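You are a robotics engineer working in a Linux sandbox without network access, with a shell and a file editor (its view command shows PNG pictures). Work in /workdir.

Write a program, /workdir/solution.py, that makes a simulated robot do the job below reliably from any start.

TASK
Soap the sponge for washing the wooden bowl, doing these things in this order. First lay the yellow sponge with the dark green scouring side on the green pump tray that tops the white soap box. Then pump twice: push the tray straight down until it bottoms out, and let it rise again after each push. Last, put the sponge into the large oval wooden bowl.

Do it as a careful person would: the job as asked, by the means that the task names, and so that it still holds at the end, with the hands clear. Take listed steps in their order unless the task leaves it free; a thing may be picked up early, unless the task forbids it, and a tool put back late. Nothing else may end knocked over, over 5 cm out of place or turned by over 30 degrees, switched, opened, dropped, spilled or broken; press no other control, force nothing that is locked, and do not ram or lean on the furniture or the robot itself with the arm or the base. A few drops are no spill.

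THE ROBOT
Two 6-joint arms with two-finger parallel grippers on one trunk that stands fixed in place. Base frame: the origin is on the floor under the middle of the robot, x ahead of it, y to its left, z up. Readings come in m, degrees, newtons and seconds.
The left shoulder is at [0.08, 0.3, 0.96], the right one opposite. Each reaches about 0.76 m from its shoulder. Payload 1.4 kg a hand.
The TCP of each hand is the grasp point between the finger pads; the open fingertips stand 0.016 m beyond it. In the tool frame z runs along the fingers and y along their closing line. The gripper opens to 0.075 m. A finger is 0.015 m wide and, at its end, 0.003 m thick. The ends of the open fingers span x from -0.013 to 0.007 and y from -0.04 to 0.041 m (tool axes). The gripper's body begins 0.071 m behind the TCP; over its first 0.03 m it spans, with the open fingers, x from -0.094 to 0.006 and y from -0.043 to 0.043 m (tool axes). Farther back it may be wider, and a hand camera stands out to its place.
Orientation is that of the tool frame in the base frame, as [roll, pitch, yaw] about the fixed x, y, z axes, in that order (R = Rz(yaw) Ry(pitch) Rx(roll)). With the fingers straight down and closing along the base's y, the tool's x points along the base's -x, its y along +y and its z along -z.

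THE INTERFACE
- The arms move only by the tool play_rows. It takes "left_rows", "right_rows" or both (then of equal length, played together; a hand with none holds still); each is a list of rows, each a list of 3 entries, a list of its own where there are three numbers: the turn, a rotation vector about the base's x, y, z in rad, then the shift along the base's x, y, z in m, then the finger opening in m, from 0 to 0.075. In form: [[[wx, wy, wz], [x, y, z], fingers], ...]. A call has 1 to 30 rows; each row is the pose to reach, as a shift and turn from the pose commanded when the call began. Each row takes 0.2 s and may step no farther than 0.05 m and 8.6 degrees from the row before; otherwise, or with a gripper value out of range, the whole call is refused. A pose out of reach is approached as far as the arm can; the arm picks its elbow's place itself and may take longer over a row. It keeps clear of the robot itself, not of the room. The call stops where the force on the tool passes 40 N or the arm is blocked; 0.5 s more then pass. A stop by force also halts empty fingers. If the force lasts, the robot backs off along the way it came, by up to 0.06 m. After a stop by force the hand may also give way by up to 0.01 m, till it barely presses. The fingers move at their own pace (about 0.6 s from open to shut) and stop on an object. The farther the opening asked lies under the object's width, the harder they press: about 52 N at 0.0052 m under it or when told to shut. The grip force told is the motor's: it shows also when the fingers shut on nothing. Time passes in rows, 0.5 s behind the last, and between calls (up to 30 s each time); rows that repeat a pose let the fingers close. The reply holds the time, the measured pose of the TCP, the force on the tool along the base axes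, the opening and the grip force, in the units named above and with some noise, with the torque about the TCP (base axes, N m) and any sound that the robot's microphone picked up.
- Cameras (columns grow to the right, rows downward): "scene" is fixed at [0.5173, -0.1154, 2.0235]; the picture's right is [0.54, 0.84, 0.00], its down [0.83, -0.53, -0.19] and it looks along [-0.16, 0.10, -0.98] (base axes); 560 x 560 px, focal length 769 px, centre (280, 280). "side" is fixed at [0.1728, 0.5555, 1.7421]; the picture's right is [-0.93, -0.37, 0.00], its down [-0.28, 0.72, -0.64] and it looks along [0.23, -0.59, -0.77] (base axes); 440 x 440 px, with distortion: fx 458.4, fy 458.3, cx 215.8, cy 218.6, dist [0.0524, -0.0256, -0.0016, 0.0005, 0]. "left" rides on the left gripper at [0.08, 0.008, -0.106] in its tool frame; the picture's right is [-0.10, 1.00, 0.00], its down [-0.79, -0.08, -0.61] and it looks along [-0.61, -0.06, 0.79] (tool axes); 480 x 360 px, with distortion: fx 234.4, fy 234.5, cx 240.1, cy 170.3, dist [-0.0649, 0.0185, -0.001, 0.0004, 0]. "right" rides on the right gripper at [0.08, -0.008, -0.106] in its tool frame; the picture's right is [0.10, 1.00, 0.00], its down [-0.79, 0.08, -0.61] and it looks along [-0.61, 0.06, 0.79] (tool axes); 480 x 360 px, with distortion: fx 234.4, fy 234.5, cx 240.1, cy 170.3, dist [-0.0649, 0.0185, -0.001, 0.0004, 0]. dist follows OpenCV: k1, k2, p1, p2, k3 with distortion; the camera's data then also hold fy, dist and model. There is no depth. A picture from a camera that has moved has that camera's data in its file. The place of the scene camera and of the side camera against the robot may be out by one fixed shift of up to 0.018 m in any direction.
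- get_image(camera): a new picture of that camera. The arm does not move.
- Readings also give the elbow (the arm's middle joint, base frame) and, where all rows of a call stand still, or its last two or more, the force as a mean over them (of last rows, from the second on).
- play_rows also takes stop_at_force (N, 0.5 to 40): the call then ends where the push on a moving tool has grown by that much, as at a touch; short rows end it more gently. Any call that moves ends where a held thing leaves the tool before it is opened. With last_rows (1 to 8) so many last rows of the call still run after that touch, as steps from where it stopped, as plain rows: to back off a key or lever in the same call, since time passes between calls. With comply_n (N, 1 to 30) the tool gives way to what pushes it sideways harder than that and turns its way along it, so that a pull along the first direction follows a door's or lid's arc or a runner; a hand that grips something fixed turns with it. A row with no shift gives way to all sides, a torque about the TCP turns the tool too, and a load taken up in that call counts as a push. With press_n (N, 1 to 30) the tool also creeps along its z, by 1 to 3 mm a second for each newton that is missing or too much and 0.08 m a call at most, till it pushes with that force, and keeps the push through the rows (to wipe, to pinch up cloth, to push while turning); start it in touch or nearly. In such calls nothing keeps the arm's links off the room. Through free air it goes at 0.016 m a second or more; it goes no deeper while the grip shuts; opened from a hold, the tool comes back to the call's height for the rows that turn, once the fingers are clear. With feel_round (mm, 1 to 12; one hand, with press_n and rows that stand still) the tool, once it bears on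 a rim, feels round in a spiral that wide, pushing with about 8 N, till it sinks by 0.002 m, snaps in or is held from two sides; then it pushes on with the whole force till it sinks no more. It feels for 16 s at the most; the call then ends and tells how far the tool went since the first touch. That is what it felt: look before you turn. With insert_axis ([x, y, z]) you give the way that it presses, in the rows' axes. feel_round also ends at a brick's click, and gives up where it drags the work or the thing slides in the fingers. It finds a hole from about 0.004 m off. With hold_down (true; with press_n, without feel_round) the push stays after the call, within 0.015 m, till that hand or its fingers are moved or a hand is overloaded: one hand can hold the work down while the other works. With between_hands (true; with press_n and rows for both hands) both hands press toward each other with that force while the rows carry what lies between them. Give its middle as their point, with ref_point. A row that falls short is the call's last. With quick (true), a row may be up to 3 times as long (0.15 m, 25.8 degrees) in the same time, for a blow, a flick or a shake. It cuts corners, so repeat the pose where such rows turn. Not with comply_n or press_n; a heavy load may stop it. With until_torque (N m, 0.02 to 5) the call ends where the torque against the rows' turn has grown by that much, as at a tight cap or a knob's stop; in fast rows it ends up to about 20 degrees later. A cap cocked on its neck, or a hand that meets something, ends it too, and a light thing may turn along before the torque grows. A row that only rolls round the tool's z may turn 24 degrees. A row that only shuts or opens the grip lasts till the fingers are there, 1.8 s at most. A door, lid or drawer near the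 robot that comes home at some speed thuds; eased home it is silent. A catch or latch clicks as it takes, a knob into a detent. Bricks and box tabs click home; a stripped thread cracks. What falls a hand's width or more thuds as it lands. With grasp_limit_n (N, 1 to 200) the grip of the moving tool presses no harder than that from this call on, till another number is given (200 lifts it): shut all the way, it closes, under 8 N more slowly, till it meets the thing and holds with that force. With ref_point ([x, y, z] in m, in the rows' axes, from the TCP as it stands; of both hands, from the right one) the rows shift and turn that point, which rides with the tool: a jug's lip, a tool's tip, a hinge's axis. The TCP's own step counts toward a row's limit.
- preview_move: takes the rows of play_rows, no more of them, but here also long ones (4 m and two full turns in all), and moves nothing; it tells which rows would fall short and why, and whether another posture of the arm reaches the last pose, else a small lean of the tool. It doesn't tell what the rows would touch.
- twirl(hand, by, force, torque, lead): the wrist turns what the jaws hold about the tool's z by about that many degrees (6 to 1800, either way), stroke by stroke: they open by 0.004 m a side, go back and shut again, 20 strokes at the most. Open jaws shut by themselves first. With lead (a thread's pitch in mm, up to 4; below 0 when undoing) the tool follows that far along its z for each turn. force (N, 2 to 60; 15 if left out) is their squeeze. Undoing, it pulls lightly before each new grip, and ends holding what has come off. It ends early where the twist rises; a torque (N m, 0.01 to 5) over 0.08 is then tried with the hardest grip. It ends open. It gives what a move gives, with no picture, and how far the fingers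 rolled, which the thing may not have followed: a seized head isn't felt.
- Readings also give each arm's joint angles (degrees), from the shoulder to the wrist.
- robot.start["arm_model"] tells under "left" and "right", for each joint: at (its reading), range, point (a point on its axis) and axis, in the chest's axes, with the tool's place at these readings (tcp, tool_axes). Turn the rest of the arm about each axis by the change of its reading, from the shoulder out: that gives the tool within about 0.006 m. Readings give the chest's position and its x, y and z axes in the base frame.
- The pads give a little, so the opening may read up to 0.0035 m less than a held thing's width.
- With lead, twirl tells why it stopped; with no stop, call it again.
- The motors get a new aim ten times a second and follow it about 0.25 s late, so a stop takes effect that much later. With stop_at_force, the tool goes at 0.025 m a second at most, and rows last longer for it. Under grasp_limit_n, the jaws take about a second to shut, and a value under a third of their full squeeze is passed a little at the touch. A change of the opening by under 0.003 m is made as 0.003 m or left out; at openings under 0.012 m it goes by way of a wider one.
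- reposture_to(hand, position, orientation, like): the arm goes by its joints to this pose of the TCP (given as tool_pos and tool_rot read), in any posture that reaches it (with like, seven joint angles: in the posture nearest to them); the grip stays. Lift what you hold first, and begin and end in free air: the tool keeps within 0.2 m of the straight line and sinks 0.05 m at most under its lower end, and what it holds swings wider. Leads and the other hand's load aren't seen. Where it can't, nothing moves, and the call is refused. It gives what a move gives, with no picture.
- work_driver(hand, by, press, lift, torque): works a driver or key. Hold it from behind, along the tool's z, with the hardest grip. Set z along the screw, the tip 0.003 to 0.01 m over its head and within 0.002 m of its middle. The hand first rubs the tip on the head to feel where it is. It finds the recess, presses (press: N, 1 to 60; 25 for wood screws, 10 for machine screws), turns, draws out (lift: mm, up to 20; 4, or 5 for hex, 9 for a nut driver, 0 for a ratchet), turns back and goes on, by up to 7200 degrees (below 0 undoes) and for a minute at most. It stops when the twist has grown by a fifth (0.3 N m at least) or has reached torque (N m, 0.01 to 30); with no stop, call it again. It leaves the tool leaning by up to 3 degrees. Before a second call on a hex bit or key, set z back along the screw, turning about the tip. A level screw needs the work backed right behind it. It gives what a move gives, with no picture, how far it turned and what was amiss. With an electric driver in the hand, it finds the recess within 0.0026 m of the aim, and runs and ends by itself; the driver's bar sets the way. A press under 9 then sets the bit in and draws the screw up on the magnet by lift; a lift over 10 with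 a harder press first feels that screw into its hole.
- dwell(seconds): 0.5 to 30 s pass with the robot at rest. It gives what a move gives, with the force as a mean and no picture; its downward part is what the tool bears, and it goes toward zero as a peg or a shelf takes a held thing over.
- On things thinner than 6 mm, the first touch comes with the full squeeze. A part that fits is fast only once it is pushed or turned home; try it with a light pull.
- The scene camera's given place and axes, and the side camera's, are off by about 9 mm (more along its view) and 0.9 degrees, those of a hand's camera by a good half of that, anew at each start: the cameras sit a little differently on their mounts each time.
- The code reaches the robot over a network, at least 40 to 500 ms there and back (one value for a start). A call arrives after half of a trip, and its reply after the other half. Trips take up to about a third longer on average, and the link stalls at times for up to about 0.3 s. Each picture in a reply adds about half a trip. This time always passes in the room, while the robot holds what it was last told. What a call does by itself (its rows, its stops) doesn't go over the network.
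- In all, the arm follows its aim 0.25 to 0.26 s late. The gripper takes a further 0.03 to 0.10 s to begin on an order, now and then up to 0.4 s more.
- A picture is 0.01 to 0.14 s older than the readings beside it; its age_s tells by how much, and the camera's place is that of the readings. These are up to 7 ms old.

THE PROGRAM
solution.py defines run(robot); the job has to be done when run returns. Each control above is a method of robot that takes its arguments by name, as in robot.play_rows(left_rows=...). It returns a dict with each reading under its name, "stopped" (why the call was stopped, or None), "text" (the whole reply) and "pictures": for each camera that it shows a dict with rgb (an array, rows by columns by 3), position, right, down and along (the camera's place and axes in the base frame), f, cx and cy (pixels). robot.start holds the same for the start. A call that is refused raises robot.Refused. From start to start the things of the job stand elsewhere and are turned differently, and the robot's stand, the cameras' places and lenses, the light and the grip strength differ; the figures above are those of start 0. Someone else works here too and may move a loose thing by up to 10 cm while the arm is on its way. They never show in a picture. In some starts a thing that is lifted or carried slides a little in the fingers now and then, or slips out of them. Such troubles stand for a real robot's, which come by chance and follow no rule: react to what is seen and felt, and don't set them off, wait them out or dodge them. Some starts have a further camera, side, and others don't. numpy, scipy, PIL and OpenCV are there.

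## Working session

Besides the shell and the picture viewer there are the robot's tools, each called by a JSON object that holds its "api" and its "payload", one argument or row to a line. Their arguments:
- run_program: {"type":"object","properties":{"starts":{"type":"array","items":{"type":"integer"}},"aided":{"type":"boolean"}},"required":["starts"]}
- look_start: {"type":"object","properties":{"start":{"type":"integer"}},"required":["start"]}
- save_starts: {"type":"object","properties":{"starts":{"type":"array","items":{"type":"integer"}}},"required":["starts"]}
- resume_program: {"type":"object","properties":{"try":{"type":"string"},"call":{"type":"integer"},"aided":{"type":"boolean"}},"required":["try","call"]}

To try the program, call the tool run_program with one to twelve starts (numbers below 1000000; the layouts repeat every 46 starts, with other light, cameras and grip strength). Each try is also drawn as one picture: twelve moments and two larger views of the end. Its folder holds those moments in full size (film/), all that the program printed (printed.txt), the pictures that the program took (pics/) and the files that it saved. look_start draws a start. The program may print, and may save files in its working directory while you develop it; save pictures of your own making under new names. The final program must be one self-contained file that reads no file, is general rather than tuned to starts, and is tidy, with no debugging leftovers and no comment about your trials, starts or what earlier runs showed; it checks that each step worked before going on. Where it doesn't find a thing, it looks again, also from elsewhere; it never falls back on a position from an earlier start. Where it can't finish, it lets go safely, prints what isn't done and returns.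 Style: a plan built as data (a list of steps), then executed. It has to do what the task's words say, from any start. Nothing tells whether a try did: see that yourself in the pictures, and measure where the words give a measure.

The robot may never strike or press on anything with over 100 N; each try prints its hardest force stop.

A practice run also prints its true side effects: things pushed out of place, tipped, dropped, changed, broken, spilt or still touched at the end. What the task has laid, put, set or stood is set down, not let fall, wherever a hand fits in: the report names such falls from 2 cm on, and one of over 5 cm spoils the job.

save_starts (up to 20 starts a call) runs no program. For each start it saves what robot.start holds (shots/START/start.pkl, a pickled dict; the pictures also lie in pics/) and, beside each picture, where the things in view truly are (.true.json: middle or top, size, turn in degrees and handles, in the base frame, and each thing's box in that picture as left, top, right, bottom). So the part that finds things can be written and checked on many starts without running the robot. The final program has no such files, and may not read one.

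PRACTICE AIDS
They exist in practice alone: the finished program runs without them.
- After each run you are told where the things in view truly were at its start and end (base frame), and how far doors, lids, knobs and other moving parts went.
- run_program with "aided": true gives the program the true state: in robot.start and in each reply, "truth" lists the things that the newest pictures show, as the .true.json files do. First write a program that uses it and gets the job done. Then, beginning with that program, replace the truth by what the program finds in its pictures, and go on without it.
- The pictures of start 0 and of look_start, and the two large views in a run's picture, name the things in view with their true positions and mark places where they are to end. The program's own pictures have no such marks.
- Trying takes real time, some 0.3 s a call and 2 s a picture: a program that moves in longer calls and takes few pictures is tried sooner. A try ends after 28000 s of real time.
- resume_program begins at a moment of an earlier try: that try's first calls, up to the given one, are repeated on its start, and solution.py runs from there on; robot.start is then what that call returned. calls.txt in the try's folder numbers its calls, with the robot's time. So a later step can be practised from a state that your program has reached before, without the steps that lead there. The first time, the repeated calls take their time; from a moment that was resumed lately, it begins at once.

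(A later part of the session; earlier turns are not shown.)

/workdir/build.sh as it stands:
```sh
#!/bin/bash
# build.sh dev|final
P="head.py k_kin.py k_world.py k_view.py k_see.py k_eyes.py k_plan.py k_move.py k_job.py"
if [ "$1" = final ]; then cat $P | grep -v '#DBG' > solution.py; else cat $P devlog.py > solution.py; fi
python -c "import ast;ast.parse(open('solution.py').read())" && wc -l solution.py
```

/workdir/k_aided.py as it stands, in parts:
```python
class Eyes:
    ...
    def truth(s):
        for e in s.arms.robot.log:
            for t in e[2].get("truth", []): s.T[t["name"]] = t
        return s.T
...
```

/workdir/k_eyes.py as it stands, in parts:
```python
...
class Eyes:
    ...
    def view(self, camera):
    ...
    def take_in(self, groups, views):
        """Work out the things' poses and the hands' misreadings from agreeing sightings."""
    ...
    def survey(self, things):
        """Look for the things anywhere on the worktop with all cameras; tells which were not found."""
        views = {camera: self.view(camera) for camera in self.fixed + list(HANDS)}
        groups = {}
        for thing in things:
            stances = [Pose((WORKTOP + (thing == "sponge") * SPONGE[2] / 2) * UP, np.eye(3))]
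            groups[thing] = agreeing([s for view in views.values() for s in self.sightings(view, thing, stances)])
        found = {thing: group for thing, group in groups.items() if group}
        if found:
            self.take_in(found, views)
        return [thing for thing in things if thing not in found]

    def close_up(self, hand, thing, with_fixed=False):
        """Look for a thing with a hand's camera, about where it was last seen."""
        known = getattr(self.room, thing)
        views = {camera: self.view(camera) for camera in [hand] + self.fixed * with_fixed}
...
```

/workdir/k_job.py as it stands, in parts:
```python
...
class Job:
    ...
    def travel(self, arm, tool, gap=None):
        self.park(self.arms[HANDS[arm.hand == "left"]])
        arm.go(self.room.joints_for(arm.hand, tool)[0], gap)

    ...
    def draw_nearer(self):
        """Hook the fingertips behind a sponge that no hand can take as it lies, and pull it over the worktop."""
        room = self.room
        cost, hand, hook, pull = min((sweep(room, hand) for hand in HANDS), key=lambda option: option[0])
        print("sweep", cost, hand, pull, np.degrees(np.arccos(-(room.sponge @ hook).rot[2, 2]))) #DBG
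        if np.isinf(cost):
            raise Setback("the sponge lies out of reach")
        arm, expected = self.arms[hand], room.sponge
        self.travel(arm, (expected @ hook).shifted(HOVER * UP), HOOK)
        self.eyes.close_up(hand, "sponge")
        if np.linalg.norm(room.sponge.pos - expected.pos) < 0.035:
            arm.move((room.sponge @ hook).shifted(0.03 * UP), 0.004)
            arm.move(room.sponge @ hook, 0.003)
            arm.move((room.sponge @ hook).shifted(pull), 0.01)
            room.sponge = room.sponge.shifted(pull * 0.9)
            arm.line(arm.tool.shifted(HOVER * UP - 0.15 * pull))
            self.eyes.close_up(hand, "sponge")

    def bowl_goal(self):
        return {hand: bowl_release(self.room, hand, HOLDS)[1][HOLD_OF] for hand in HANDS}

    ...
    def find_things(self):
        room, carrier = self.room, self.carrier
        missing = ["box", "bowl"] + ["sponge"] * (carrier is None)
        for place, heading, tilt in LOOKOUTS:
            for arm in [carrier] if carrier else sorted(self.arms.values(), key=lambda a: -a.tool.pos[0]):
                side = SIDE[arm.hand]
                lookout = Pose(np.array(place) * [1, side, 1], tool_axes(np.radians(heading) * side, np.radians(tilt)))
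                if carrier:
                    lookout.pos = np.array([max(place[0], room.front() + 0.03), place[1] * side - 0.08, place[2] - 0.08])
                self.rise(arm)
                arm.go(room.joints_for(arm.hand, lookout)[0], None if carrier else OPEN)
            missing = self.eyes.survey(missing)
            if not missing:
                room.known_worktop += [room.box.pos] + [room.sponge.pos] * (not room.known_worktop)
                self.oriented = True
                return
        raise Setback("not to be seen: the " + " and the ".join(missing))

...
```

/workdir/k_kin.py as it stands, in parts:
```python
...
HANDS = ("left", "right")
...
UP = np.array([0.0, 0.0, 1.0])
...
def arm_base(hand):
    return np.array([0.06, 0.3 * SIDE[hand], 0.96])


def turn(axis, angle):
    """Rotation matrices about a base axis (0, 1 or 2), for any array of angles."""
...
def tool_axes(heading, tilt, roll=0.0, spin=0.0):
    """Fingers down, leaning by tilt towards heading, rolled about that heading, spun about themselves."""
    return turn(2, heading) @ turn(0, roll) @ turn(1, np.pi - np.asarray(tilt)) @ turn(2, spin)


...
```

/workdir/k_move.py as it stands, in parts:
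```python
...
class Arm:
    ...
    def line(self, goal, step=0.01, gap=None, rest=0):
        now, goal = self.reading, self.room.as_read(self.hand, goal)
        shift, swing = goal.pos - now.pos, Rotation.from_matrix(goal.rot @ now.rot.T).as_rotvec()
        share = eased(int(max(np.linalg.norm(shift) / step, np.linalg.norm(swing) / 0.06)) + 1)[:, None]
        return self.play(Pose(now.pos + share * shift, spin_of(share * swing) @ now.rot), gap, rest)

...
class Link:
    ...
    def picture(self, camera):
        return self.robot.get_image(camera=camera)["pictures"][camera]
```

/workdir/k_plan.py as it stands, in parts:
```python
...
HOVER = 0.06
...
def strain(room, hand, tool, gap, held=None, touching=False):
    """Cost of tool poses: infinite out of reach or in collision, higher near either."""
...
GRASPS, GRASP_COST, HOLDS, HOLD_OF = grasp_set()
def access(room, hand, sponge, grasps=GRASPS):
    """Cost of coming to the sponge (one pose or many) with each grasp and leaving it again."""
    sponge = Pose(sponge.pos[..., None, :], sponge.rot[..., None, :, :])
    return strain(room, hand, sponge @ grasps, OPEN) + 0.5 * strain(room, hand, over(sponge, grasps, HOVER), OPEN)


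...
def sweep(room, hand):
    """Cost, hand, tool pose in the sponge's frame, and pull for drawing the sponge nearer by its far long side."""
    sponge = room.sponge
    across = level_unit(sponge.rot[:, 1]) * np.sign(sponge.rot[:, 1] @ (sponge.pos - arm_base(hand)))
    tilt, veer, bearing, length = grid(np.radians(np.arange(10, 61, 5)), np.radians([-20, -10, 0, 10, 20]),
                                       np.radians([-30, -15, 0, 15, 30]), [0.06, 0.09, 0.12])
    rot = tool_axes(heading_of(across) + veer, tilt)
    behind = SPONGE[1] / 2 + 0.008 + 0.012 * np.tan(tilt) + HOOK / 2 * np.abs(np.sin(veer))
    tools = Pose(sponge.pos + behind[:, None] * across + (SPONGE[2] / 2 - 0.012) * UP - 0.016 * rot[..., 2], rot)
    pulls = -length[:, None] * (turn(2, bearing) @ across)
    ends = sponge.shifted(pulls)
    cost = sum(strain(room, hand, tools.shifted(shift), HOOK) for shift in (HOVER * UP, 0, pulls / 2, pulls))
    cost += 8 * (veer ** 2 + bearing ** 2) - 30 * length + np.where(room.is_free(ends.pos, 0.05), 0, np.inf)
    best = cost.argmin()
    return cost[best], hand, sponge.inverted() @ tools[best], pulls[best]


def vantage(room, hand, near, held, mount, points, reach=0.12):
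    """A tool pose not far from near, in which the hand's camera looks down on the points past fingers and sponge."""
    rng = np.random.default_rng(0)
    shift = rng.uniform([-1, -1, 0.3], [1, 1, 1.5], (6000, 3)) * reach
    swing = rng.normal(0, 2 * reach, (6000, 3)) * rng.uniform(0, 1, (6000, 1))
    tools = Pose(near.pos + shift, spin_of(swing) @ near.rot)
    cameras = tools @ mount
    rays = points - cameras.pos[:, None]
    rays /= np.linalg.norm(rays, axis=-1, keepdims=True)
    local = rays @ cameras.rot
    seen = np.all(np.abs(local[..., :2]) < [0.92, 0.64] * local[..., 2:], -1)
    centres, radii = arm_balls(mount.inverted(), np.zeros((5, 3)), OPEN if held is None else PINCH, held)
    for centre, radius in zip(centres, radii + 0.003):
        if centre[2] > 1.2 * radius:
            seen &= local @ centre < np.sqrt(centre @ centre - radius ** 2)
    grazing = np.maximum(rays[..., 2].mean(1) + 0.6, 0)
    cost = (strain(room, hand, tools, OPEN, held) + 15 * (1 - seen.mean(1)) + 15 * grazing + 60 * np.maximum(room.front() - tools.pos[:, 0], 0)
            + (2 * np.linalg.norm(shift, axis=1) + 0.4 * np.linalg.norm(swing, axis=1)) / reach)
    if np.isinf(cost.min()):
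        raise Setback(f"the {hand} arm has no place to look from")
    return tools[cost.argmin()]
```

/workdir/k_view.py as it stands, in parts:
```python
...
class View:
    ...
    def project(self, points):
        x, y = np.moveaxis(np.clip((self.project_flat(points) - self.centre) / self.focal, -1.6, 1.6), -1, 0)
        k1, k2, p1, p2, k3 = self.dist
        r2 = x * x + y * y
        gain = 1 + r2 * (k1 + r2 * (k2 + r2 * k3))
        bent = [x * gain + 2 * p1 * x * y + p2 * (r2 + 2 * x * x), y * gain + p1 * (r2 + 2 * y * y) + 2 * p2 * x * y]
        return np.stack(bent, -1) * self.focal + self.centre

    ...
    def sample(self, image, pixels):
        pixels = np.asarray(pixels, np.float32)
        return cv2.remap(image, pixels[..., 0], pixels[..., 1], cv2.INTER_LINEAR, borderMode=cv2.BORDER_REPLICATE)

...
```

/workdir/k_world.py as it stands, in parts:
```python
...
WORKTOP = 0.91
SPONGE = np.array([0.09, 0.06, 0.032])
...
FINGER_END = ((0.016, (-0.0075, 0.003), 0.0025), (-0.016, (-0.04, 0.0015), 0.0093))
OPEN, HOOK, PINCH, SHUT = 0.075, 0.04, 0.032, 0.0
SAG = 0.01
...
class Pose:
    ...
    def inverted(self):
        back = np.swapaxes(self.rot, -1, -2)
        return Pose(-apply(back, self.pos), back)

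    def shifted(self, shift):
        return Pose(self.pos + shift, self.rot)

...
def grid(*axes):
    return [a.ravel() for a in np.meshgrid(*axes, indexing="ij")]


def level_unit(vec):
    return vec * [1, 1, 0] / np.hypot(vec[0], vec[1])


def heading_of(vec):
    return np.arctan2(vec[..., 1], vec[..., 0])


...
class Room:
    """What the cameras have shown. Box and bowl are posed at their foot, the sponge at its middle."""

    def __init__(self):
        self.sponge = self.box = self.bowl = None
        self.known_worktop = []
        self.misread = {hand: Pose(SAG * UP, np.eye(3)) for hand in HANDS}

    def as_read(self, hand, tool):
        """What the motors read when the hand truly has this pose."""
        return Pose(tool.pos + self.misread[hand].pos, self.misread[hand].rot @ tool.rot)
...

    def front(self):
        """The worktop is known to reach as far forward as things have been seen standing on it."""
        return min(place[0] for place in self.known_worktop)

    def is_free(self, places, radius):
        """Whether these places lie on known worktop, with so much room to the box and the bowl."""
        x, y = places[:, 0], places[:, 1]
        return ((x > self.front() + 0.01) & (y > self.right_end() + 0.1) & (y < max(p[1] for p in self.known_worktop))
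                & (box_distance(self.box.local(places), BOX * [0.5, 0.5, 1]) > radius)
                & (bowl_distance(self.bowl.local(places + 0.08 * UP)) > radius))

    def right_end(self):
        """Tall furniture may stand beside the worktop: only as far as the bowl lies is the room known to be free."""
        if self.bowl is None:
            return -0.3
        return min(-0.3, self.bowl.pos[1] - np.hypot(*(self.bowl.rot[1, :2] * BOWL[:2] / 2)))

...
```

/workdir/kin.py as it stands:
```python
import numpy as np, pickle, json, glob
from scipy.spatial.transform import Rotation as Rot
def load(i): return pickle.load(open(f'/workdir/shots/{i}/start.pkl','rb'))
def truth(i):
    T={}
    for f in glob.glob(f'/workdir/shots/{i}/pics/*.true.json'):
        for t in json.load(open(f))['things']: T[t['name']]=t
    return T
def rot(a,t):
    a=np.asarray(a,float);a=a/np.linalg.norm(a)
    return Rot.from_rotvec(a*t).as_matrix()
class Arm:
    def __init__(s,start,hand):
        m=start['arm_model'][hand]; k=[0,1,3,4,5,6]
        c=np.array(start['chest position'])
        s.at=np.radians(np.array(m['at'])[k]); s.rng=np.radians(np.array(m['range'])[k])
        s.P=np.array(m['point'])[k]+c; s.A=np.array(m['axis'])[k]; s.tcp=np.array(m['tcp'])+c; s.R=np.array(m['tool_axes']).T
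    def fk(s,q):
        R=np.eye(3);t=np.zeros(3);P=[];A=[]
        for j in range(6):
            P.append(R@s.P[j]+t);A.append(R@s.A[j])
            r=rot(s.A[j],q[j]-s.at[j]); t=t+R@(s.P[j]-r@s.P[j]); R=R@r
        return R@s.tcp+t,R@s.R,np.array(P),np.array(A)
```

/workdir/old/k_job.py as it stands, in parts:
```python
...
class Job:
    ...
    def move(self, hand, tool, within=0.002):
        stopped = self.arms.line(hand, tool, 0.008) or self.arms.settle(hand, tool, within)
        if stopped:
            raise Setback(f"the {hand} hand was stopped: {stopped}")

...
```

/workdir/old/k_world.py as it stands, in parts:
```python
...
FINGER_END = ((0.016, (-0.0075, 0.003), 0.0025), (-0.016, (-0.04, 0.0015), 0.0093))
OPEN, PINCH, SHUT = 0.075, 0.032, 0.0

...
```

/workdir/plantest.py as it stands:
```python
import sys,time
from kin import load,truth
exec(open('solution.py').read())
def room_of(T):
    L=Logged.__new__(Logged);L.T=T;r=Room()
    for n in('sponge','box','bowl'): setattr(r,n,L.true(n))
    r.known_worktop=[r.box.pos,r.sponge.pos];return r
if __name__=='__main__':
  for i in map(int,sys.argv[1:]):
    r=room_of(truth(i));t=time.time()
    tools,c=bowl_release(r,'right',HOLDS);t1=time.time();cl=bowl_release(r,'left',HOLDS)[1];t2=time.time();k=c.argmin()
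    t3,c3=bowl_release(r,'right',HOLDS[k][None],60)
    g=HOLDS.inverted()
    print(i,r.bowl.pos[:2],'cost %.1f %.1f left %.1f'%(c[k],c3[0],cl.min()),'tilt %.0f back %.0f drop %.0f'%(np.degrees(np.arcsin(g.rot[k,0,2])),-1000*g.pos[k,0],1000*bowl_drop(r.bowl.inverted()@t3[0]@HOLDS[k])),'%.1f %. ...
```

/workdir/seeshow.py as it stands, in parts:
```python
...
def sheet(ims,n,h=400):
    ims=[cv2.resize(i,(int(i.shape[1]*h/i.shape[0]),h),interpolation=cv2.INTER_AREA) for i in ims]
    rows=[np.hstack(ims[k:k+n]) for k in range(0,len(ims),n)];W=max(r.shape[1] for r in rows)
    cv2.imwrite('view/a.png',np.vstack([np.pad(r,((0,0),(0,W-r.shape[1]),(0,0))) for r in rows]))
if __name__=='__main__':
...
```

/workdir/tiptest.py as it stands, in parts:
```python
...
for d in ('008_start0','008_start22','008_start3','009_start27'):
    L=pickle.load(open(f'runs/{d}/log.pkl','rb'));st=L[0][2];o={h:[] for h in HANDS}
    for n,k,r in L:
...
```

```bash
cd /workdir && export OMP_NUM_THREADS=1; cat > t.py <<'E'
from plantest import *
for i in range(46):
    r=room_of(truth(i));T=truth(i)
    a={h:(access(r,h,r.sponge)+GRASP_COST) for h in HANDS}
    edge=T.get('linen top drawer',{}).get('handles',[[0]])[0][0]
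    print(i,'handle x %.2f'%edge,'sp',r.sponge.pos[:2],'%4.0f'%(np.degrees(r.sponge.yaw)%180),'box',r.box.pos[:2],'%4.0f'%(np.degrees(r.box.yaw)%180),'bowl',r.bowl.pos[:2],'%4.0f'%(np.degrees(r.bowl.yaw)%180),'pick',[round(float(a[h].min()),1) for h in HANDS])
E
python t.py
```

```text
0 handle x 0.37 sp [ 0.41  -0.054]   97 box [0.418 0.106]   76 bowl [ 0.746 -0.178]  177 pick [0.9, 0.2]
1 handle x 0.37 sp [ 0.461 -0.047]   29 box [0.544 0.152]  156 bowl [ 0.753 -0.177]  167 pick [2.1, 0.0]
2 handle x 0.37 sp [0.618 0.129]  164 box [0.448 0.197]   37 bowl [ 0.772 -0.201]  173 pick [inf, inf]
3 handle x 0.37 sp [ 0.574 -0.012]   65 box [0.534 0.143]   19 bowl [ 0.645 -0.238]  173 pick [inf, inf]
4 handle x 0.32 sp [ 0.437 -0.071]  138 box [0.476 0.116]   30 bowl [ 0.672 -0.157]   87 pick [0.2, 0.6]
5 handle x 0.32 sp [0.419 0.062]   45 box [0.458 0.204]  154 bowl [ 0.767 -0.188]  110 pick [0.7, 0.2]
6 handle x 0.37 sp [ 0.437 -0.034]    8 box [0.514 0.14 ]   11 bowl [ 0.784 -0.155]   44 pick [0.4, 0.0]
7 handle x 0.37 sp [ 0.414 -0.064]  125 box [0.459 0.089]  171 bowl [ 0.786 -0.183]  154 pick [0.2, 0.7]
8 handle x 0.37 sp [ 0.421 -0.05 ]    0 box [0.543 0.074]   61 bowl [ 0.766 -0.192]    9 pick [0.2, 0.0]
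9 handle x 0.32 sp [0.417 0.016]  164 box [0.386 0.159]   61 bowl [ 0.608 -0.223]  170 pick [0.0, 0.2]
10 handle x 0.37 sp [ 0.517 -0.069]    7 box [0.618 0.08 ]  171 bowl [ 0.731 -0.236]   88 pick [2.8, 0.2]
11 handle x 0.37 sp [0.449 0.004]   79 box [0.614 0.227]    9 bowl [ 0.74  -0.166]  168 pick [0.4, 0.2]
12 handle x 0.37 sp [ 0.573 -0.012]  104 box [0.552 0.157]  103 bowl [ 0.811 -0.234]  102 pick [inf, inf]
13 handle x 0.32 sp [0.579 0.028]   85 box [0.56  0.201]   13 bowl [ 0.732 -0.227]  176 pick [inf, 5.4]
14 handle x 0.37 sp [ 0.467 -0.037]   20 box [0.542 0.137]   46 bowl [ 0.72  -0.164]  172 pick [0.9, 0.1]
15 handle x 0.37 sp [ 0.423 -0.058]   32 box [0.479 0.114]  124 bowl [ 0.786 -0.262]  162 pick [2.7, 0.0]
16 handle x 0.47 sp [ 0.507 -0.066]   84 box [0.536 0.13 ]  162 bowl [ 0.801 -0.225]  151 pick [3.7, 0.4]
17 handle x 0.37 sp [ 0.436 -0.111]  111 box [0.451 0.042]  169 bowl [ 0.702 -0.3  ]  162 pick [3.1, 0.7]
18 handle x 0.37 sp [0.467 0.049]   33 box [0.678 0.175]   14 bowl [ 0.741 -0.126]    0 pick [0.4, 0.2]
19 handle x 0.37 sp [ 0.419 -0.018]   59 box [0.514 0.163]    2 bowl [ 0.73  -0.272]    6 pick [2.4, 0.0]
20 handle x 0.37 sp [0.401 0.126]   87 box [0.556 0.176]  170 bowl [ 0.597 -0.165]   39 pick [0.1, 0.4]
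21 handle x 0.00 sp [ 0.368 -0.187]   17 box [ 0.423 -0.01 ]  170 bowl [ 0.771 -0.331]  123 pick [inf, 0.0]
22 handle x 0.32 sp [ 0.398 -0.096]  125 box [0.377 0.098]  107 bowl [ 0.817 -0.283]   97 pick [0.3, 0.6]
23 handle x 0.32 sp [ 0.52  -0.069]   94 box [0.626 0.081]   63 bowl [ 0.714 -0.199]   82 pick [3.0, 1.1]
24 handle x 0.32 sp [0.515 0.02 ]    4 box [0.544 0.157]  120 bowl [ 0.591 -0.229]    6 pick [0.4, 0.4]
25 handle x 0.37 sp [0.416 0.094]   14 box [0.559 0.114]   71 bowl [ 0.605 -0.214]   64 pick [0.0, 0.4]
26 handle x 0.37 sp [ 0.522 -0.055]   27 box [0.489 0.17 ]   11 bowl [ 0.788 -0.227]   58 pick [4.1, 0.2]
27 handle x 0.37 sp [ 0.504 -0.065]   24 box [0.495 0.133]    3 bowl [ 0.81  -0.177]   80 pick [3.5, 0.2]
28 handle x 0.32 sp [ 0.534 -0.044]   98 box [0.502 0.104]   68 bowl [ 0.676 -0.283]  162 pick [inf, 3.5]
29 handle x 0.32 sp [0.468 0.   ]   69 box [0.513 0.161]  120 bowl [ 0.772 -0.174]  146 pick [2.6, 0.2]
30 handle x 0.37 sp [ 0.434 -0.06 ]   83 box [0.513 0.082]   65 bowl [ 0.7   -0.209]   87 pick [2.1, 0.1]
31 handle x 0.37 sp [0.462 0.058]   86 box [0.648 0.138]   97 bowl [ 0.79  -0.165]   25 pick [0.3, 0.4]
32 handle x 0.32 sp [0.464 0.012]  135 box [0.508 0.165]  115 bowl [ 0.768 -0.197]   28 pick [0.2, 3.7]
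33 handle x 0.32 sp [0.397 0.102]    3 box [0.536 0.146]   88 bowl [ 0.758 -0.186]  119 pick [0.0, 0.4]
34 handle x 0.32 sp [ 0.37  -0.115]   15 box [0.511 0.079]   64 bowl [ 0.754 -0.207]    5 pick [1.4, 0.0]
35 handle x 0.37 sp [ 0.435 -0.066]   98 box [ 0.545 -0.033]   87 bowl [ 0.742 -0.262]    1 pick [0.9, 0.8]
36 handle x 0.00 sp [0.536 0.146]  176 box [0.654 0.199]   94 bowl [ 0.687 -0.08 ]  163 pick [0.2, inf]
37 handle x 0.00 sp [0.363 0.15 ]  174 box [0.525 0.213]   24 bowl [ 0.701 -0.078]   54 pick [0.0, 2.8]
38 handle x 0.37 sp [0.492 0.057]   74 box [0.662 0.173]   28 bowl [ 0.745 -0.105]   80 pick [1.6, 0.4]
39 handle x 0.37 sp [ 0.449 -0.02 ]   93 box [0.514 0.155]  133 bowl [ 0.593 -0.25 ]  176 pick [0.3, 1.2]
40 handle x 0.32 sp [0.396 0.12 ]  123 box [0.565 0.134]  165 bowl [ 0.793 -0.171]   77 pick [0.0, 3.1]
41 handle x 0.37 sp [ 0.489 -0.026]   72 box [0.468 0.165]  151 bowl [ 0.789 -0.145]  165 pick [3.6, 0.2]
42 handle x 0.32 sp [ 0.398 -0.109]   38 box [0.51  0.087]    2 bowl [ 0.709 -0.185]  167 pick [inf, 0.0]
43 handle x 0.00 sp [ 0.451 -0.048]   17 box [0.528 0.143]   42 bowl [ 0.567 -0.275]  165 pick [0.8, 0.0]
44 handle x 0.32 sp [ 0.4   -0.074]  121 box [0.475 0.052]    8 bowl [ 0.786 -0.313]   26 pick [0.2, 0.7]
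45 handle x 0.37 sp [0.44  0.007]  125 box [0.588 0.029]   89 bowl [ 0.746 -0.283]   91 pick [0.1, 2.6]
```

```bash
cd /workdir && export OMP_NUM_THREADS=1; python - <<'E'
s=open('k_see.py').read()
s+='''

def front_edge(view, behind):
    """Where the bright worktop ends towards the robot, searched for from a line that is known to lie on it."""
    x = np.arange(behind + 0.03, 0.2, -0.005)
    points = np.column_stack(grid(x, np.linspace(-0.25, 0.15, 21), WORKTOP)).reshape(len(x), -1, 3)
    pixels = view.project(points)
    seen = np.all((pixels > 0) & (pixels < view.val.shape[::-1]), -1) & (view.sample(view.hidden.astype(np.float32), pixels) == 0)
    light = view.sample(view.val, pixels)
    bright = seen & (light > 0.6 * np.percentile(light[:6], 70))
    dark = np.sum(seen & ~bright, 1) > np.maximum(2 * bright.sum(1), 4)
    return x[dark.argmax()] if dark.any() else np.nan
'''
open('k_see.py','w').write(s)
E
./build.sh dev; cat > t.py <<'E'
from plantest import *
class FR:
    def __init__(s,st): s.start=st;s.Refused=Exception
    def get_image(s,camera): return s.start
for i in range(60):
    st=load(i);j=Job(FR(st));r=room_of(truth(i));T=truth(i)
    edge=T.get('linen top drawer',{}).get('handles',[[0]])[0][0]
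    print(i,'%.2f'%edge,'%.2f'%r.front(),[round(float(front_edge(j.eyes.view(c),r.front())),3) for c in j.eyes.fixed],end=' | ' if i%3<2 else '\n')
E
python t.py
```

```text
1298 solution.py
0 0.37 0.41 [0.36, 0.36] | 1 0.37 0.46 [0.346, 0.361] | 2 0.37 0.45 [0.358, 0.368]
3 0.37 0.53 [0.369, 0.349] | 4 0.32 0.44 [0.307, 0.232] | 5 0.32 0.42 [0.324, nan]
6 0.37 0.44 [0.352, 0.357] | 7 0.37 0.41 [0.354, 0.364] | 8 0.37 0.42 [0.376, 0.351]
9 0.32 0.39 [0.301, nan] | 10 0.37 0.52 [0.372, 0.367] | 11 0.37 0.45 [0.364, 0.354]
12 0.37 0.55 [0.392, 0.382] | 13 0.32 0.56 [0.325, 0.32] | 14 0.37 0.47 [0.367, 0.237]
15 0.37 0.42 [0.373, 0.363] | 16 0.47 0.51 [0.492, 0.462] | 17 0.37 0.44 [0.386, 0.371]
18 0.37 0.47 [0.382, 0.357] | 19 0.37 0.42 [0.364, 0.374] | 20 0.37 0.40 [0.376, 0.351]
21 0.00 0.37 [0.338, 0.323] | 22 0.32 0.38 [0.317, 0.302] | 23 0.32 0.52 [0.34, 0.31]
24 0.32 0.52 [0.31, 0.32] | 25 0.37 0.42 [0.376, 0.371] | 26 0.37 0.49 [0.354, 0.359]
27 0.37 0.49 [0.365, 0.365] | 28 0.32 0.50 [0.332, 0.312] | 29 0.32 0.47 [0.323, 0.303]
30 0.37 0.43 [0.394, 0.384] | 31 0.37 0.46 [0.347, 0.372] | 32 0.32 0.46 [0.329, 0.324]
33 0.32 0.40 [0.302, 0.292] | 34 0.32 0.37 [0.3, 0.325] | 35 0.37 0.43 [0.345, 0.33]
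36 0.00 0.54 [0.476, 0.466] | 37 0.00 0.36 [0.293, 0.293] | 38 0.37 0.49 [0.357, 0.357]
39 0.37 0.45 [0.379, 0.364] | 40 0.32 0.40 [0.331, 0.326] | 41 0.37 0.47 [0.363, 0.323]
42 0.32 0.40 [0.313, 0.303] | 43 0.00 0.45 [0.391, 0.376] | 44 0.32 0.40 [0.29, 0.31]
45 0.37 0.44 [0.37, 0.335] | 46 0.37 0.41 [0.365, 0.355] | 47 0.37 0.46 [0.376, 0.356]
48 0.37 0.45 [0.363, 0.233] | 49 0.37 0.53 [0.379, 0.369] | 50 0.32 0.44 [0.322, 0.322]
51 0.32 0.42 [0.309, nan] | 52 0.37 0.44 [0.362, nan] | 53 0.37 0.41 [0.349, 0.334]
54 0.37 0.42 [0.386, 0.371] | 55 0.32 0.39 [0.331, 0.306] | 56 0.37 0.52 [0.352, 0.362]
57 0.37 0.45 [0.379, 0.364] | 58 0.37 0.55 [0.332, nan] | 59 0.32 0.56 [0.34, 0.31]
```

```bash
cd /workdir && export OMP_NUM_THREADS=1; python - <<'E'
s=open('k_world.py').read()
a=s.index('    def front(self):');b=s.index('    def is_free')
s=s[:a]+s[b:]
s=s.replace("        self.known_worktop = []\n","        self.front, self.left = np.inf, -np.inf\n")
s=s.replace("(x > self.front() + 0.01) & (y > self.right_end() + 0.1) & (y < max(p[1] for p in self.known_worktop))","(x >= self.front) & (y <= self.left) & (y > self.right_end() + 0.1)")
s=s.replace('''    """What the cameras have shown. Box and bowl are posed at their foot, the sponge at its middle."""''','''    """What the cameras have shown. Box and bowl are posed at their foot, the sponge at its middle.
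    front and left bound the part of the worktop that is known to bear things."""''')
open('k_world.py','w').write(s)
s=open('k_plan.py').read().replace('room.front()','room.front')
a=s.index('    tilt, veer, bearing, length');b=s.index('def vantage')
s=s[:a]+'''    tilt, veer = grid(np.radians(np.arange(10, 61, 5)), np.radians([-20, -10, 0, 10, 20]))
    rot = tool_axes(heading_of(across) + veer, tilt)
    behind = SPONGE[1] / 2 + 0.008 + 0.012 * np.tan(tilt) + HOOK / 2 * np.abs(np.sin(veer))
    tools = Pose(sponge.pos + behind[:, None] * across + (SPONGE[2] / 2 - 0.012) * UP - 0.016 * rot[..., 2], rot)
    bearing, length = grid(np.radians([-30, -15, 0, 15, 30]), [0.06, 0.09, 0.12])
    pulls = -length[:, None] * (turn(2, bearing) @ across)
    ends = Pose(sponge.pos + pulls, np.tile(sponge.rot, (len(pulls), 1, 1)))
    onward = np.min([access(room, taker, ends) + GRASP_COST for taker in HANDS], (0, 2))
    outcome = np.where(room.is_free(ends.pos, 0.05), np.minimum(onward, 20) + 8 * bearing ** 2 - 20 * length, np.inf)
    way = np.array([sum(strain(room, hand, tools.shifted(share * pull), HOOK) for share in (0, 0.5, 1)) for pull in pulls])
    cost = way + outcome[:, None] + strain(room, hand, tools.shifted(HOVER * UP), HOOK) + 8 * veer ** 2
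    pull, tool = np.unravel_index(cost.argmin(), cost.shape)
    return cost.min(), hand, sponge.inverted() @ tools[tool], pulls[pull]


'''+s[b:]
open('k_plan.py','w').write(s)
s=open('k_job.py').read().replace('room.front()','room.front')
s=s.replace("                room.known_worktop += [room.box.pos] + [room.sponge.pos] * (not room.known_worktop)\n","")
open('k_job.py','w').write(s)
s=open('k_eyes.py').read()
s=s.replace('''            self.take_in(found, views)
        return [''','''            self.take_in(found, views)
        room = self.room
        if np.isinf(room.front) and room.box is not None and room.sponge is not None:
            nearest, room.left = min(room.box.pos[0], room.sponge.pos[0]), max(room.box.pos[1], room.sponge.pos[1])
            room.front = np.fmin(nearest, np.fmax.reduce([front_edge(views[camera], nearest) for camera in self.fixed]) + 0.06)
        return [''')
open('k_eyes.py','w').write(s)
s=open('plantest.py').read().replace("r.known_worktop=[r.box.pos,r.sponge.pos];","r.left=max(r.box.pos[1],r.sponge.pos[1]);r.front=min(r.box.pos[0],r.sponge.pos[0],T.get('linen top drawer',{}).get('handles',[[9]])[0][0]+0.06);")
open('plantest.py','w').write(s)
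E
./build.sh dev; cat > t.py <<'E'
from plantest import *
for i in (2,3,12,13,28):
    r=room_of(truth(i));t=time.time()
    for h in HANDS:
        c,_,hook,pull=sweep(r,h);print(i,h,'%.1f'%c,pull,'tilt %.0f'%np.degrees(np.arccos(-hook.rot[2,2])),'%.1fs'%(time.time()-t))
E
python t.py
```

```text
1300 solution.py
2 left inf [ 0.043  0.042 -0.   ] tilt 10 0.2s
2 right inf [-0.043 -0.042 -0.   ] tilt 10 0.3s
3 left inf [-0.034  0.049 -0.   ] tilt 10 0.1s
3 right inf [-0.034  0.049 -0.   ] tilt 10 0.2s
12 left inf [-0.058  0.017 -0.   ] tilt 10 0.1s
12 right inf [-0.058  0.017 -0.   ] tilt 10 0.3s
13 left 1.9 [-0.12   0.011 -0.   ] tilt 50 0.1s
13 right inf [-0.049  0.035 -0.   ] tilt 10 0.3s
28 left inf [-0.056  0.023 -0.   ] tilt 10 0.2s
28 right -2.2 [-0.119 -0.016 -0.   ] tilt 45 0.4s
```

```bash
cd /workdir && export OMP_NUM_THREADS=1; cat > t.py <<'E'
from plantest import *
for i in (2,3,12):
    room=room_of(truth(i));sponge=room.sponge
    for hand in HANDS:
      across = level_unit(sponge.rot[:, 1]) * np.sign(sponge.rot[:, 1] @ (sponge.pos - arm_base(hand)))
      for name,beh in (('hook',None),('edge',0.028),('in',0.02)):
        tilt,veer,spin,along=grid(np.radians(np.arange(10,76,5)),np.radians(np.arange(-60,61,10)),np.radians(np.arange(-90,91,30)),[-0.03,-0.015,0,0.015,0.03])
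        rot=tool_axes(heading_of(across)+veer,tilt,0.0,spin)
        behind=SPONGE[1]/2+0.008+0.012*np.tan(tilt)*np.cos(veer) if beh is None else beh+0*tilt
        tools=Pose(sponge.pos+behind[:,None]*across+along[:,None]*sponge.rot[:,0]+(SPONGE[2]/2-0.012)*UP-0.016*rot[...,2],rot)
        c=strain(room,hand,tools,SHUT)+strain(room,hand,tools.shifted(0.024*UP),SHUT)+strain(room,hand,tools.shifted(-0.07*across),SHUT)+2*veer**2+(along/0.02)**2
        k=c.argmin();print(i,hand,name,'%.1f'%c[k],np.isfinite(c).sum(),np.degrees([tilt[k],veer[k],spin[k]]),along[k])
E
python t.py
```

```text
2 left hook 1.0 191 [50. 40. 30.] 0.0
2 left edge 1.0 180 [50. 40. 30.] 0.0
2 left in 1.0 183 [50. 40. 30.] 0.0
2 right hook 2.6 10 [ 65. -10. -90.] 0.015
2 right edge 0.3 73 [ 60. -20. -90.] 0.0
2 right in 0.2 111 [ 60. -10. -90.] 0.0
3 left hook 0.0 259 [50.  0. 90.] 0.0
3 left edge 0.0 500 [45.  0. 90.] 0.0
3 left in 0.0 565 [40.  0. 90.] 0.0
3 right hook 0.5 180 [50. 20. 30.] 0.0
3 right edge 0.2 351 [ 55.  20. -60.] 0.0
3 right in 0.2 421 [45. 20. 30.] 0.0
12 left hook 0.0 445 [ 55.   0. -60.] 0.0
12 left edge 0.0 634 [ 50.   0. -60.] 0.0
12 left in 0.0 715 [ 50.   0. -60.] 0.0
12 right hook 0.0 920 [40.  0. 90.] 0.0
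12 right edge 0.0 1244 [40.  0. 90.] 0.0
12 right in 0.0 1383 [35.  0. 90.] 0.0
```

```bash
cd /workdir && export OMP_NUM_THREADS=1; python - <<'E'
s=open('k_world.py').read().replace('OPEN, HOOK, PINCH, SHUT = 0.075, 0.04, 0.032, 0.0','OPEN, PINCH, SHUT = 0.075, 0.032, 0.0')
open('k_world.py','w').write(s)
s=open('k_plan.py').read()
a=s.index('    tilt, veer = grid(');b=s.index('    bearing, length')
s=s[:a]+'''    tilt, veer, spin = grid(np.radians(np.arange(10, 66, 5)), np.radians(np.arange(-45, 46, 15)), np.radians(np.arange(-90, 91, 30)))
    rot = tool_axes(heading_of(across) + veer, tilt, 0.0, spin)
    behind = SPONGE[1] / 2 + 0.008 + 0.012 * np.tan(tilt) * np.cos(veer)
    tools = Pose(sponge.pos + behind[:, None] * across + (SPONGE[2] / 2 - 0.012) * UP - 0.016 * rot[..., 2], rot)
'''+s[b:]
s=s.replace("pull), HOOK)","pull), SHUT)").replace("strain(room, hand, tools.shifted(HOVER * UP), HOOK) + 8 * veer ** 2","strain(room, hand, tools.shifted(0.026 * UP), SHUT) + 2 * veer ** 2 + 4 * tilt")
open('k_plan.py','w').write(s)
s=open('k_job.py').read()
a=s.index('        self.travel(arm, (expected @ hook)');b=s.index('    def bowl_goal')
s=s[:a]+'''        self.travel(arm, (expected @ hook).shifted(HOVER * UP + 0.5 * pull), SHUT)
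        self.eyes.close_up(hand, "sponge")
        if np.linalg.norm(room.sponge.pos - expected.pos) < 0.035:
            tool = room.sponge @ hook
            arm.move(tool.shifted(0.026 * UP), 0.004)
            arm.move(tool, 0.003)
            arm.link.robot.get_image(camera=hand) #DBG
            arm.move(tool.shifted(pull), 0.01)
            arm.link.robot.get_image(camera=hand) #DBG
            room.sponge = room.sponge.shifted(0.9 * pull)
            arm.line(arm.tool.shifted(HOVER * UP))
            self.eyes.close_up(hand, "sponge")

'''+s[b:]
open('k_job.py','w').write(s)
E
./build.sh dev; cat > t.py <<'E'
from plantest import *
for i in (2,3,12,13,28):
    r=room_of(truth(i));t=time.time()
    for h in HANDS:
        c,_,hook,pull=sweep(r,h);print(i,h,'%.1f'%c,pull,'tilt %.0f'%np.degrees(np.arccos(-hook.rot[2,2])),'%.1fs'%(time.time()-t))
E
python t.py
```

```text
1303 solution.py
2 left 7.3 [ 0.001  0.06  -0.   ] tilt 35 0.2s
2 right 6.8 [-0.032 -0.116 -0.   ] tilt 65 0.3s
3 left 1.5 [-0.118  0.021 -0.   ] tilt 45 0.2s
3 right 2.0 [-0.118  0.021 -0.   ] tilt 50 0.4s
12 left 1.3 [-0.117 -0.028 -0.   ] tilt 45 0.2s
12 right 0.7 [-0.117 -0.028 -0.   ] tilt 40 0.5s
13 left 1.0 [-0.12   0.011 -0.   ] tilt 40 0.3s
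13 right 1.5 [-0.12   0.011 -0.   ] tilt 45 0.5s
28 left 0.9 [-0.119 -0.016 -0.   ] tilt 40 0.3s
28 right -0.0 [-0.119 -0.016 -0.   ] tilt 30 0.7s
```

{"api": "run_program", "payload": {
  "starts": [0,3],
  "aided": true
}}

```text
start 0: the program ran to its end; ended at 228 s after 99 calls; force stops 0; side effects: none; picture: runs/010_start0/film.png
truly, at the start (base frame, m): sponge middle [0.41, -0.054, 0.926]; washing-up soap caddy middle [0.418, 0.106, 0.93], turned -104.0 degrees; soap caddy tray middle [0.418, 0.106, 0.954], slid to -0.0 (shut 0.0, open 0.008); wooden dough bowl middle [0.746, -0.178, 0.962], turned -3.0 degrees; linen top drawer middle [0.603, -0.106, 0.755], slid to 0.0 (shut 0.0, open 0.43); sink cupboard right door middle [0.409, 0.351, 0.512], turned to 0.0 degrees (shut 0.0, open 105.0)
truly, at the end (base frame, m): sponge middle [0.728, -0.136, 0.951]; washing-up soap caddy middle [0.418, 0.106, 0.93], turned -104.0 degrees; soap caddy tray middle [0.418, 0.106, 0.954], slid to -0.0 (shut 0.0, open 0.008); wooden dough bowl middle [0.746, -0.178, 0.962], turned -3.0 degrees
truly, parts that move: soap caddy tray slides from 0 (shut) to 8 (open) mm: -0 at the start, -0 to 8 on the way, -0 at the end; linen top drawer slides from 0 (shut) to 430 (open) mm: 0 at the start, 0 to 0 on the way, 0 at the end; sink cupboard right door turns from 0 (shut) to 105 (open) degrees: 0 at the start, 0 to 0 on the way, 0 at the end; second splashback socket switch turns from -7 (shut) to 7 (open) degrees: 7 at the start, 7 to 7 on the way, 7 at the end; splashback socket switch turns from -7 (shut) to 7 (open) degrees: -7 at the start, -7 to -7 on the way, -7 at the end
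== 1 #0 find the sponge, the soap box and the bowl
  13 saw box 0.86/0.85/0.71/0.71 d[ 6 -5 -1] -0° bowl 0.82/0.58/0.35/0.30 d[ 8 -3  0] 0° sponge 0.92/0.92/0.79/0.72 d[ 6 -4  2] 0°
== 15 #12 lay the sponge on the tray
fetch right 0.4 40.0 -0.0 relay right 7.5
  18 saw sponge 0.86 d[3 5 2] 2° mis z8 [ 1 -3  0]
  off [10.  3. 33.] 0.0
  24 saw sponge 0.85 d[2 5 2] 2° mis z9 [ 0 -3  0]
  off [1. 0. 7.] 1.0
  29 gripped r g9.5 31mm true-believed [-1 -4  1] top 19
  31 lifted r g8.6 31mm true-believed [-1 -4  0] top 20
seat 0 0.0
  33 vantage r g8.1 31mm true-believed [ 3 -7 -6] top 20
  34 saw box 0.54 d[ 1 15 -1] 4° mis z11 [0 0 0]
seat 1 2.0
  40 release r g8.8 31mm true-believed [ 6 -8 -4] top 20
  43 saw sponge 0.85 d[-1 10  1] 1° mis z16 [ 2 -2  0]
== 45 #37 pump the first time
  49 saw sponge 0.84 d[ 3 -3  0] -0° mis z8 [ 1 -2  0]
  push left tilt 20: 21.7 mm 5.8 N 0.008
  push left tilt 20: 25.3 mm 6.5 N 0.008
  push left tilt 20: 27.8 mm 8.0 N 0.008
  59 saw sponge 0.84 d[ 4 -3  0] 1° mis z8 [ 1 -2  0] S
== 61 #50 pump the second time
  63 saw sponge 0.85 d[ 4 -3  0] 1° mis z8 [ 1 -2  0] S
  push left tilt 20: 17.1 mm 4.9 N 0.008
  push left tilt 20: 21.0 mm 5.4 N 0.008
  push left tilt 20: 23.3 mm 6.8 N 0.008
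  push left tilt 20: 26.4 mm 9.1 N 0.008
  74 saw sponge 0.79 d[ 4 -3  0] 0° mis z8 [ 1 -2  0] S
== 76 #62 put the sponge into the bowl
fetch right 11.3 50.0 -0.026 relay right 18.6
  80 saw sponge 0.42 d[-4  2  2] 1° mis z19 [ 2 -2  0] S
  off [15. 10. 20.] 0.0
  86 saw sponge 0.33 d[-6  5  2] 0° mis z19 [ 1 -2  0] S
  off [2. 2. 1.] 1.0
  91 gripped r g9.1 31mm true-believed [ 8 -5 -3] top 19
  93 lifted r g8.5 31mm true-believed [ 7 -4 -4] top 20
  95 vantage r g8.4 31mm true-believed [ 7  0 -3] top 25
  98 saw bowl 0.86/0.62/0.35 d[ -2 -12   2] -0° mis z19 [ 3 -3  1] S
bowl [2.] drop 2 [12. 56. 37. 37.  2. 62.]
  104 release r g8.6 31mm true-believed [ 6  2 -2] top 31
  in bowl right 39.8
== 113 #95 take the hands clear
Done: the sponge is soaped and lies in the bowl.

start 3: the program ran to its end; ended at 296 s after 161 calls; force stops 0; side effects: none; picture: runs/010_start3/film.png
truly, at the start (base frame, m): sponge middle [0.574, -0.012, 0.926]; washing-up soap caddy middle [0.534, 0.143, 0.93], turned -161.0 degrees; soap caddy tray middle [0.534, 0.143, 0.954], slid to -0.0 (shut 0.0, open 0.008); wooden dough bowl middle [0.645, -0.238, 0.962], turned -7.0 degrees; linen top drawer middle [0.603, -0.106, 0.755], slid to 0.0 (shut 0.0, open 0.43); sink cupboard right door middle [0.409, 0.351, 0.512], turned to 0.0 degrees (shut 0.0, open 105.0)
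truly, at the end (base frame, m): sponge middle [0.537, 0.144, 0.973]; washing-up soap caddy middle [0.536, 0.142, 0.93], turned -161.0 degrees; soap caddy tray middle [0.536, 0.142, 0.954], slid to -0.0 (shut 0.0, open 0.008); wooden dough bowl middle [0.645, -0.238, 0.962], turned -7.0 degrees
truly, parts that move: soap caddy tray slides from 0 (shut) to 8 (open) mm: -0 at the start, -0 to 8 on the way, -0 at the end; linen top drawer slides from 0 (shut) to 430 (open) mm: 0 at the start, 0 to 0 on the way, 0 at the end; sink cupboard right door turns from 0 (shut) to 105 (open) degrees: 0 at the start, 0 to 0 on the way, 0 at the end; splashback socket switch turns from -7 (shut) to 7 (open) degrees: -7 at the start, -7 to -7 on the way, -7 at the end; linen middle drawer slides from 0 (shut) to 430 (open) mm: 0 at the start, 0 to 0 on the way, 0 at the end; kitchen tap lever turns from 0 (shut) to 48 (open) degrees: -0 at the start, -0 to -0 on the way, -0 at the end
8 N 0.008
  push left tilt 30: 18.1 mm 4.2 N 0.008
  push left tilt 30: 20.2 mm 4.4 N 0.008
  push left tilt 30: 22.8 mm 5.3 N 0.008
  push left tilt 30: 24.4 mm 7.1 N 0.008
  77 saw sponge 0.80 d[ 1 -2  1] -3° mis z13 [-2 -1  0] S
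  80 saw sponge 0.68 d[-14   0   2] -4° mis z23 [-2 -1  0] S
  push left tilt 30: 20.4 mm 4.8 N 0.0058
  push left tilt 30: 26.4 mm 3.5 N 0.008
  89 saw sponge 0.81 d[ 2 -3  1] -3° mis z13 [-2 -1  0] S
== 91 #76 pump the second time
  93 saw sponge 0.76 d[ 3 -3  1] -3° mis z12 [-1 -1  0] S
  push left tilt 30: 14.6 mm 3.6 N 0.008
  push left tilt 30: 17.5 mm 4.4 N 0.008
  push left tilt 30: 21.1 mm 6.5 N 0.008
  push left tilt 30: 23.0 mm 6.3 N 0.008
  push left tilt 30: 25.3 mm 7.0 N 0.008
  106 saw sponge 0.83 d[ 1 -5  1] -3° mis z13 [-1 -1  0] S
  109 saw sponge 0.80 d[ 2 -3  1] -2° mis z12 [-1 -1  0] S
  push left tilt 30: 13.9 mm 2.4 N 0.008
  push left tilt 30: 17.6 mm 4.3 N 0.008
  push left tilt 30: 21.2 mm 6.0 N 0.008
  push left tilt 30: 22.5 mm 5.1 N 0.008
  push left tilt 30: 25.6 mm 7.5 N 0.008
  122 saw sponge 0.82 d[ 2 -3  1] -3° mis z12 [-1 -1  0] S
  125 saw sponge 0.78 d[ 3 -3  1] -2° mis z12 [-1 -1  0] S
  push left tilt 30: 14.1 mm 2.9 N 0.008
  push left tilt 30: 18.5 mm 4.5 N 0.008
  push left tilt 30: 19.5 mm 4.0 N 0.008
  push left tilt 30: 22.7 mm 6.4 N 0.008
  push left tilt 30: 25.0 mm 6.3 N 0.008
  138 saw sponge 0.74 d[ 2 -4  1] -3° mis z12 [-1 -1  0] S
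  141 saw sponge 0.72 d[ 4 -3  1] -2° mis z12 [ 0 -1  0] S
  push left tilt 30: 13.7 mm 4.5 N 0.008
  push left tilt 30: 16.2 mm 5.1 N 0.008
  push left tilt 30: 19.3 mm 6.2 N 0.008
  push left tilt 30: 22.1 mm 7.8 N 0.008
  push left tilt 30: 24.6 mm 8.1 N 0.008
  154 saw sponge 0.79 d[ 2 -5  1] -3° mis z12 [-1 -1  0] S
  157 saw sponge 0.78 d[ 4 -3  1] -3° mis z13 [-1 -1  0] S
  push left tilt 30: 14.3 mm 3.0 N 0.008
  push left tilt 30: 18.4 mm 4.0 N 0.008
  push left tilt 30: 20.2 mm 5.3 N 0.008
  push left tilt 30: 22.4 mm 6.1 N 0.008
  push left tilt 30: 25.3 mm 8.2 N 0.008
  170 saw sponge 0.73 d[ 2 -5  1] -3° mis z12 [-1 -1  0] S
  173 saw sponge 0.82 d[ 3 -4  1] -3° mis z12 [-1 -1  0] S
  push left tilt 30: 14.9 mm 0.2 N 0.008
  push left tilt 30: 17.4 mm 0.8 N 0.008
  push left tilt 30: 20.2 mm 3.9 N 0.008
  push left tilt 30: 22.6 mm 4.6 N 0.008
  push left tilt 30: 24.7 mm 6.0 N 0.008
  186 saw sponge 0.76 d[ 2 -4  1] -3° mis z12 [-1 -1  0] S
Not done: pump the second time; put the sponge into the bowl; take the hands clear
```

```bash
cd /workdir && cat > show.py <<'E'
import pickle,sys,numpy as np,cv2
# show.py ncols run:idx,idx ...   (idx of a get_image; draws the fit that follows it)
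n=int(sys.argv[1]);ims=[];H=300
for a in sys.argv[2:]:
    d,ix=a.split(':');L=pickle.load(open(f'runs/{d}/log.pkl','rb'))
    for i in map(int,ix.split(',')):
        c=L[i][1]['camera'];im=np.array(L[i][2]['pictures'][c]['rgb'],np.uint8)[:,:,::-1].copy()
        j=i
        while j<len(L) and L[j][0]=='get_image': j+=1
        if j<len(L) and L[j][0]=='saw':
            for th,g in L[j][1].items():
                if th=='mis': continue
                for cam,m,p in g:
                    if cam==c: cv2.polylines(im,[p.round().astype(np.int32)],True,(255,0,255),1)
        im=cv2.resize(im,(int(im.shape[1]*H/im.shape[0]),H),interpolation=cv2.INTER_AREA);cv2.putText(im,f'{d} {i}',(3,H-6),0,0.5,(255,0,255),1);ims.append(im)
rows=[np.hstack(ims[k:k+n]) for k in range(0,len(ims),n)];W=max(r.shape[1] for r in rows)
cv2.imwrite('view/a.png',np.vstack([np.pad(r,((0,0),(0,W-r.shape[1]),(0,0))) for r in rows]))
E
head -42 runs/010_start3/printed.txt; python show.py 4 010_start3:77,80,89 010_start0:34,80,86,96,98
```

```text
== 1 #0 find the sponge, the soap box and the bowl
  13 saw box 0.85/0.85/0.81/0.66 d[-1 -6 -1] 0° bowl 0.75/0.81/0.57 d[ 2 -6  0] 1° sponge 0.90/0.88/0.76/0.39 d[ 0 -6  1] 0°
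== 15 #12 lay the sponge on the tray
fetch left inf 61.0 0.026 relay left inf
sweep 1.2428781504764388 left [-0.118  0.02  -0.   ] 40.000000000000014
  19 saw sponge 0.90 d[ -5 -12   2] -2° mis z16 [-1 -3  0]
  29 saw sponge 0.90 d[ -2 -13   2] -2° mis z15 [ 0 -2  0]
fetch right 5.9 51.0 -0.026 relay right 7.8
  35 saw sponge 0.84 d[ 2 -5  0] -2° mis z4 [-1  1  0]
  off [13.  2. 23.] 3.0
  39 saw sponge 0.77 d[ 0 -3  0] -1° mis z4 [-1  1  0]
  off [1. 2. 0.] 1.0
  44 gripped r g5.9 33mm true-believed [0 5 0] top 19
  46 lifted r g5.4 33mm true-believed [-1  5 -4] top 22
seat 0 0.6
  48 vantage r g4.5 33mm true-believed [ 5  3 -9] top 24
  49 saw box 0.68 d[-2 -1  0] -2° mis z12 [1 0 0]
seat 0 0.5
  54 release r g4.6 33mm true-believed [4 5 0] top 21
  57 saw sponge 0.85 d[-4 -1  0] -1° mis z11 [1 1 0]
== 59 #49 pump the first time
  64 saw sponge 0.90 d[-2 -5  1] -3° mis z13 [-2 -2  0]
  push left tilt 30: 15.5 mm 3.8 N 0.008
  push left tilt 30: 18.1 mm 4.2 N 0.008
  push left tilt 30: 20.2 mm 4.4 N 0.008
  push left tilt 30: 22.8 mm 5.3 N 0.008
  push left tilt 30: 24.4 mm 7.1 N 0.008
  77 saw sponge 0.80 d[ 1 -2  1] -3° mis z13 [-2 -1  0] S
  80 saw sponge 0.68 d[-14   0   2] -4° mis z23 [-2 -1  0] S
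  push left tilt 30: 20.4 mm 4.8 N 0.0058
  push left tilt 30: 26.4 mm 3.5 N 0.008
  89 saw sponge 0.81 d[ 2 -3  1] -3° mis z13 [-2 -1  0] S
== 91 #76 pump the second time
  93 saw sponge 0.76 d[ 3 -3  1] -3° mis z12 [-1 -1  0] S
  push left tilt 30: 14.6 mm 3.6 N 0.008
  push left tilt 30: 17.5 mm 4.4 N 0.008
  push left tilt 30: 21.1 mm 6.5 N 0.008
  push left tilt 30: 23.0 mm 6.3 N 0.008
  push left tilt 30: 25.3 mm 7.0 N 0.008
  106 saw sponge 0.83 d[ 1 -5  1] -3° mis z13 [-1 -1  0] S
  109 saw sponge 0.80 d[ 2 -3  1] -2° mis z12 [-1 -1  0] S
  push left tilt 30: 13.9 mm 2.4 N 0.008
```

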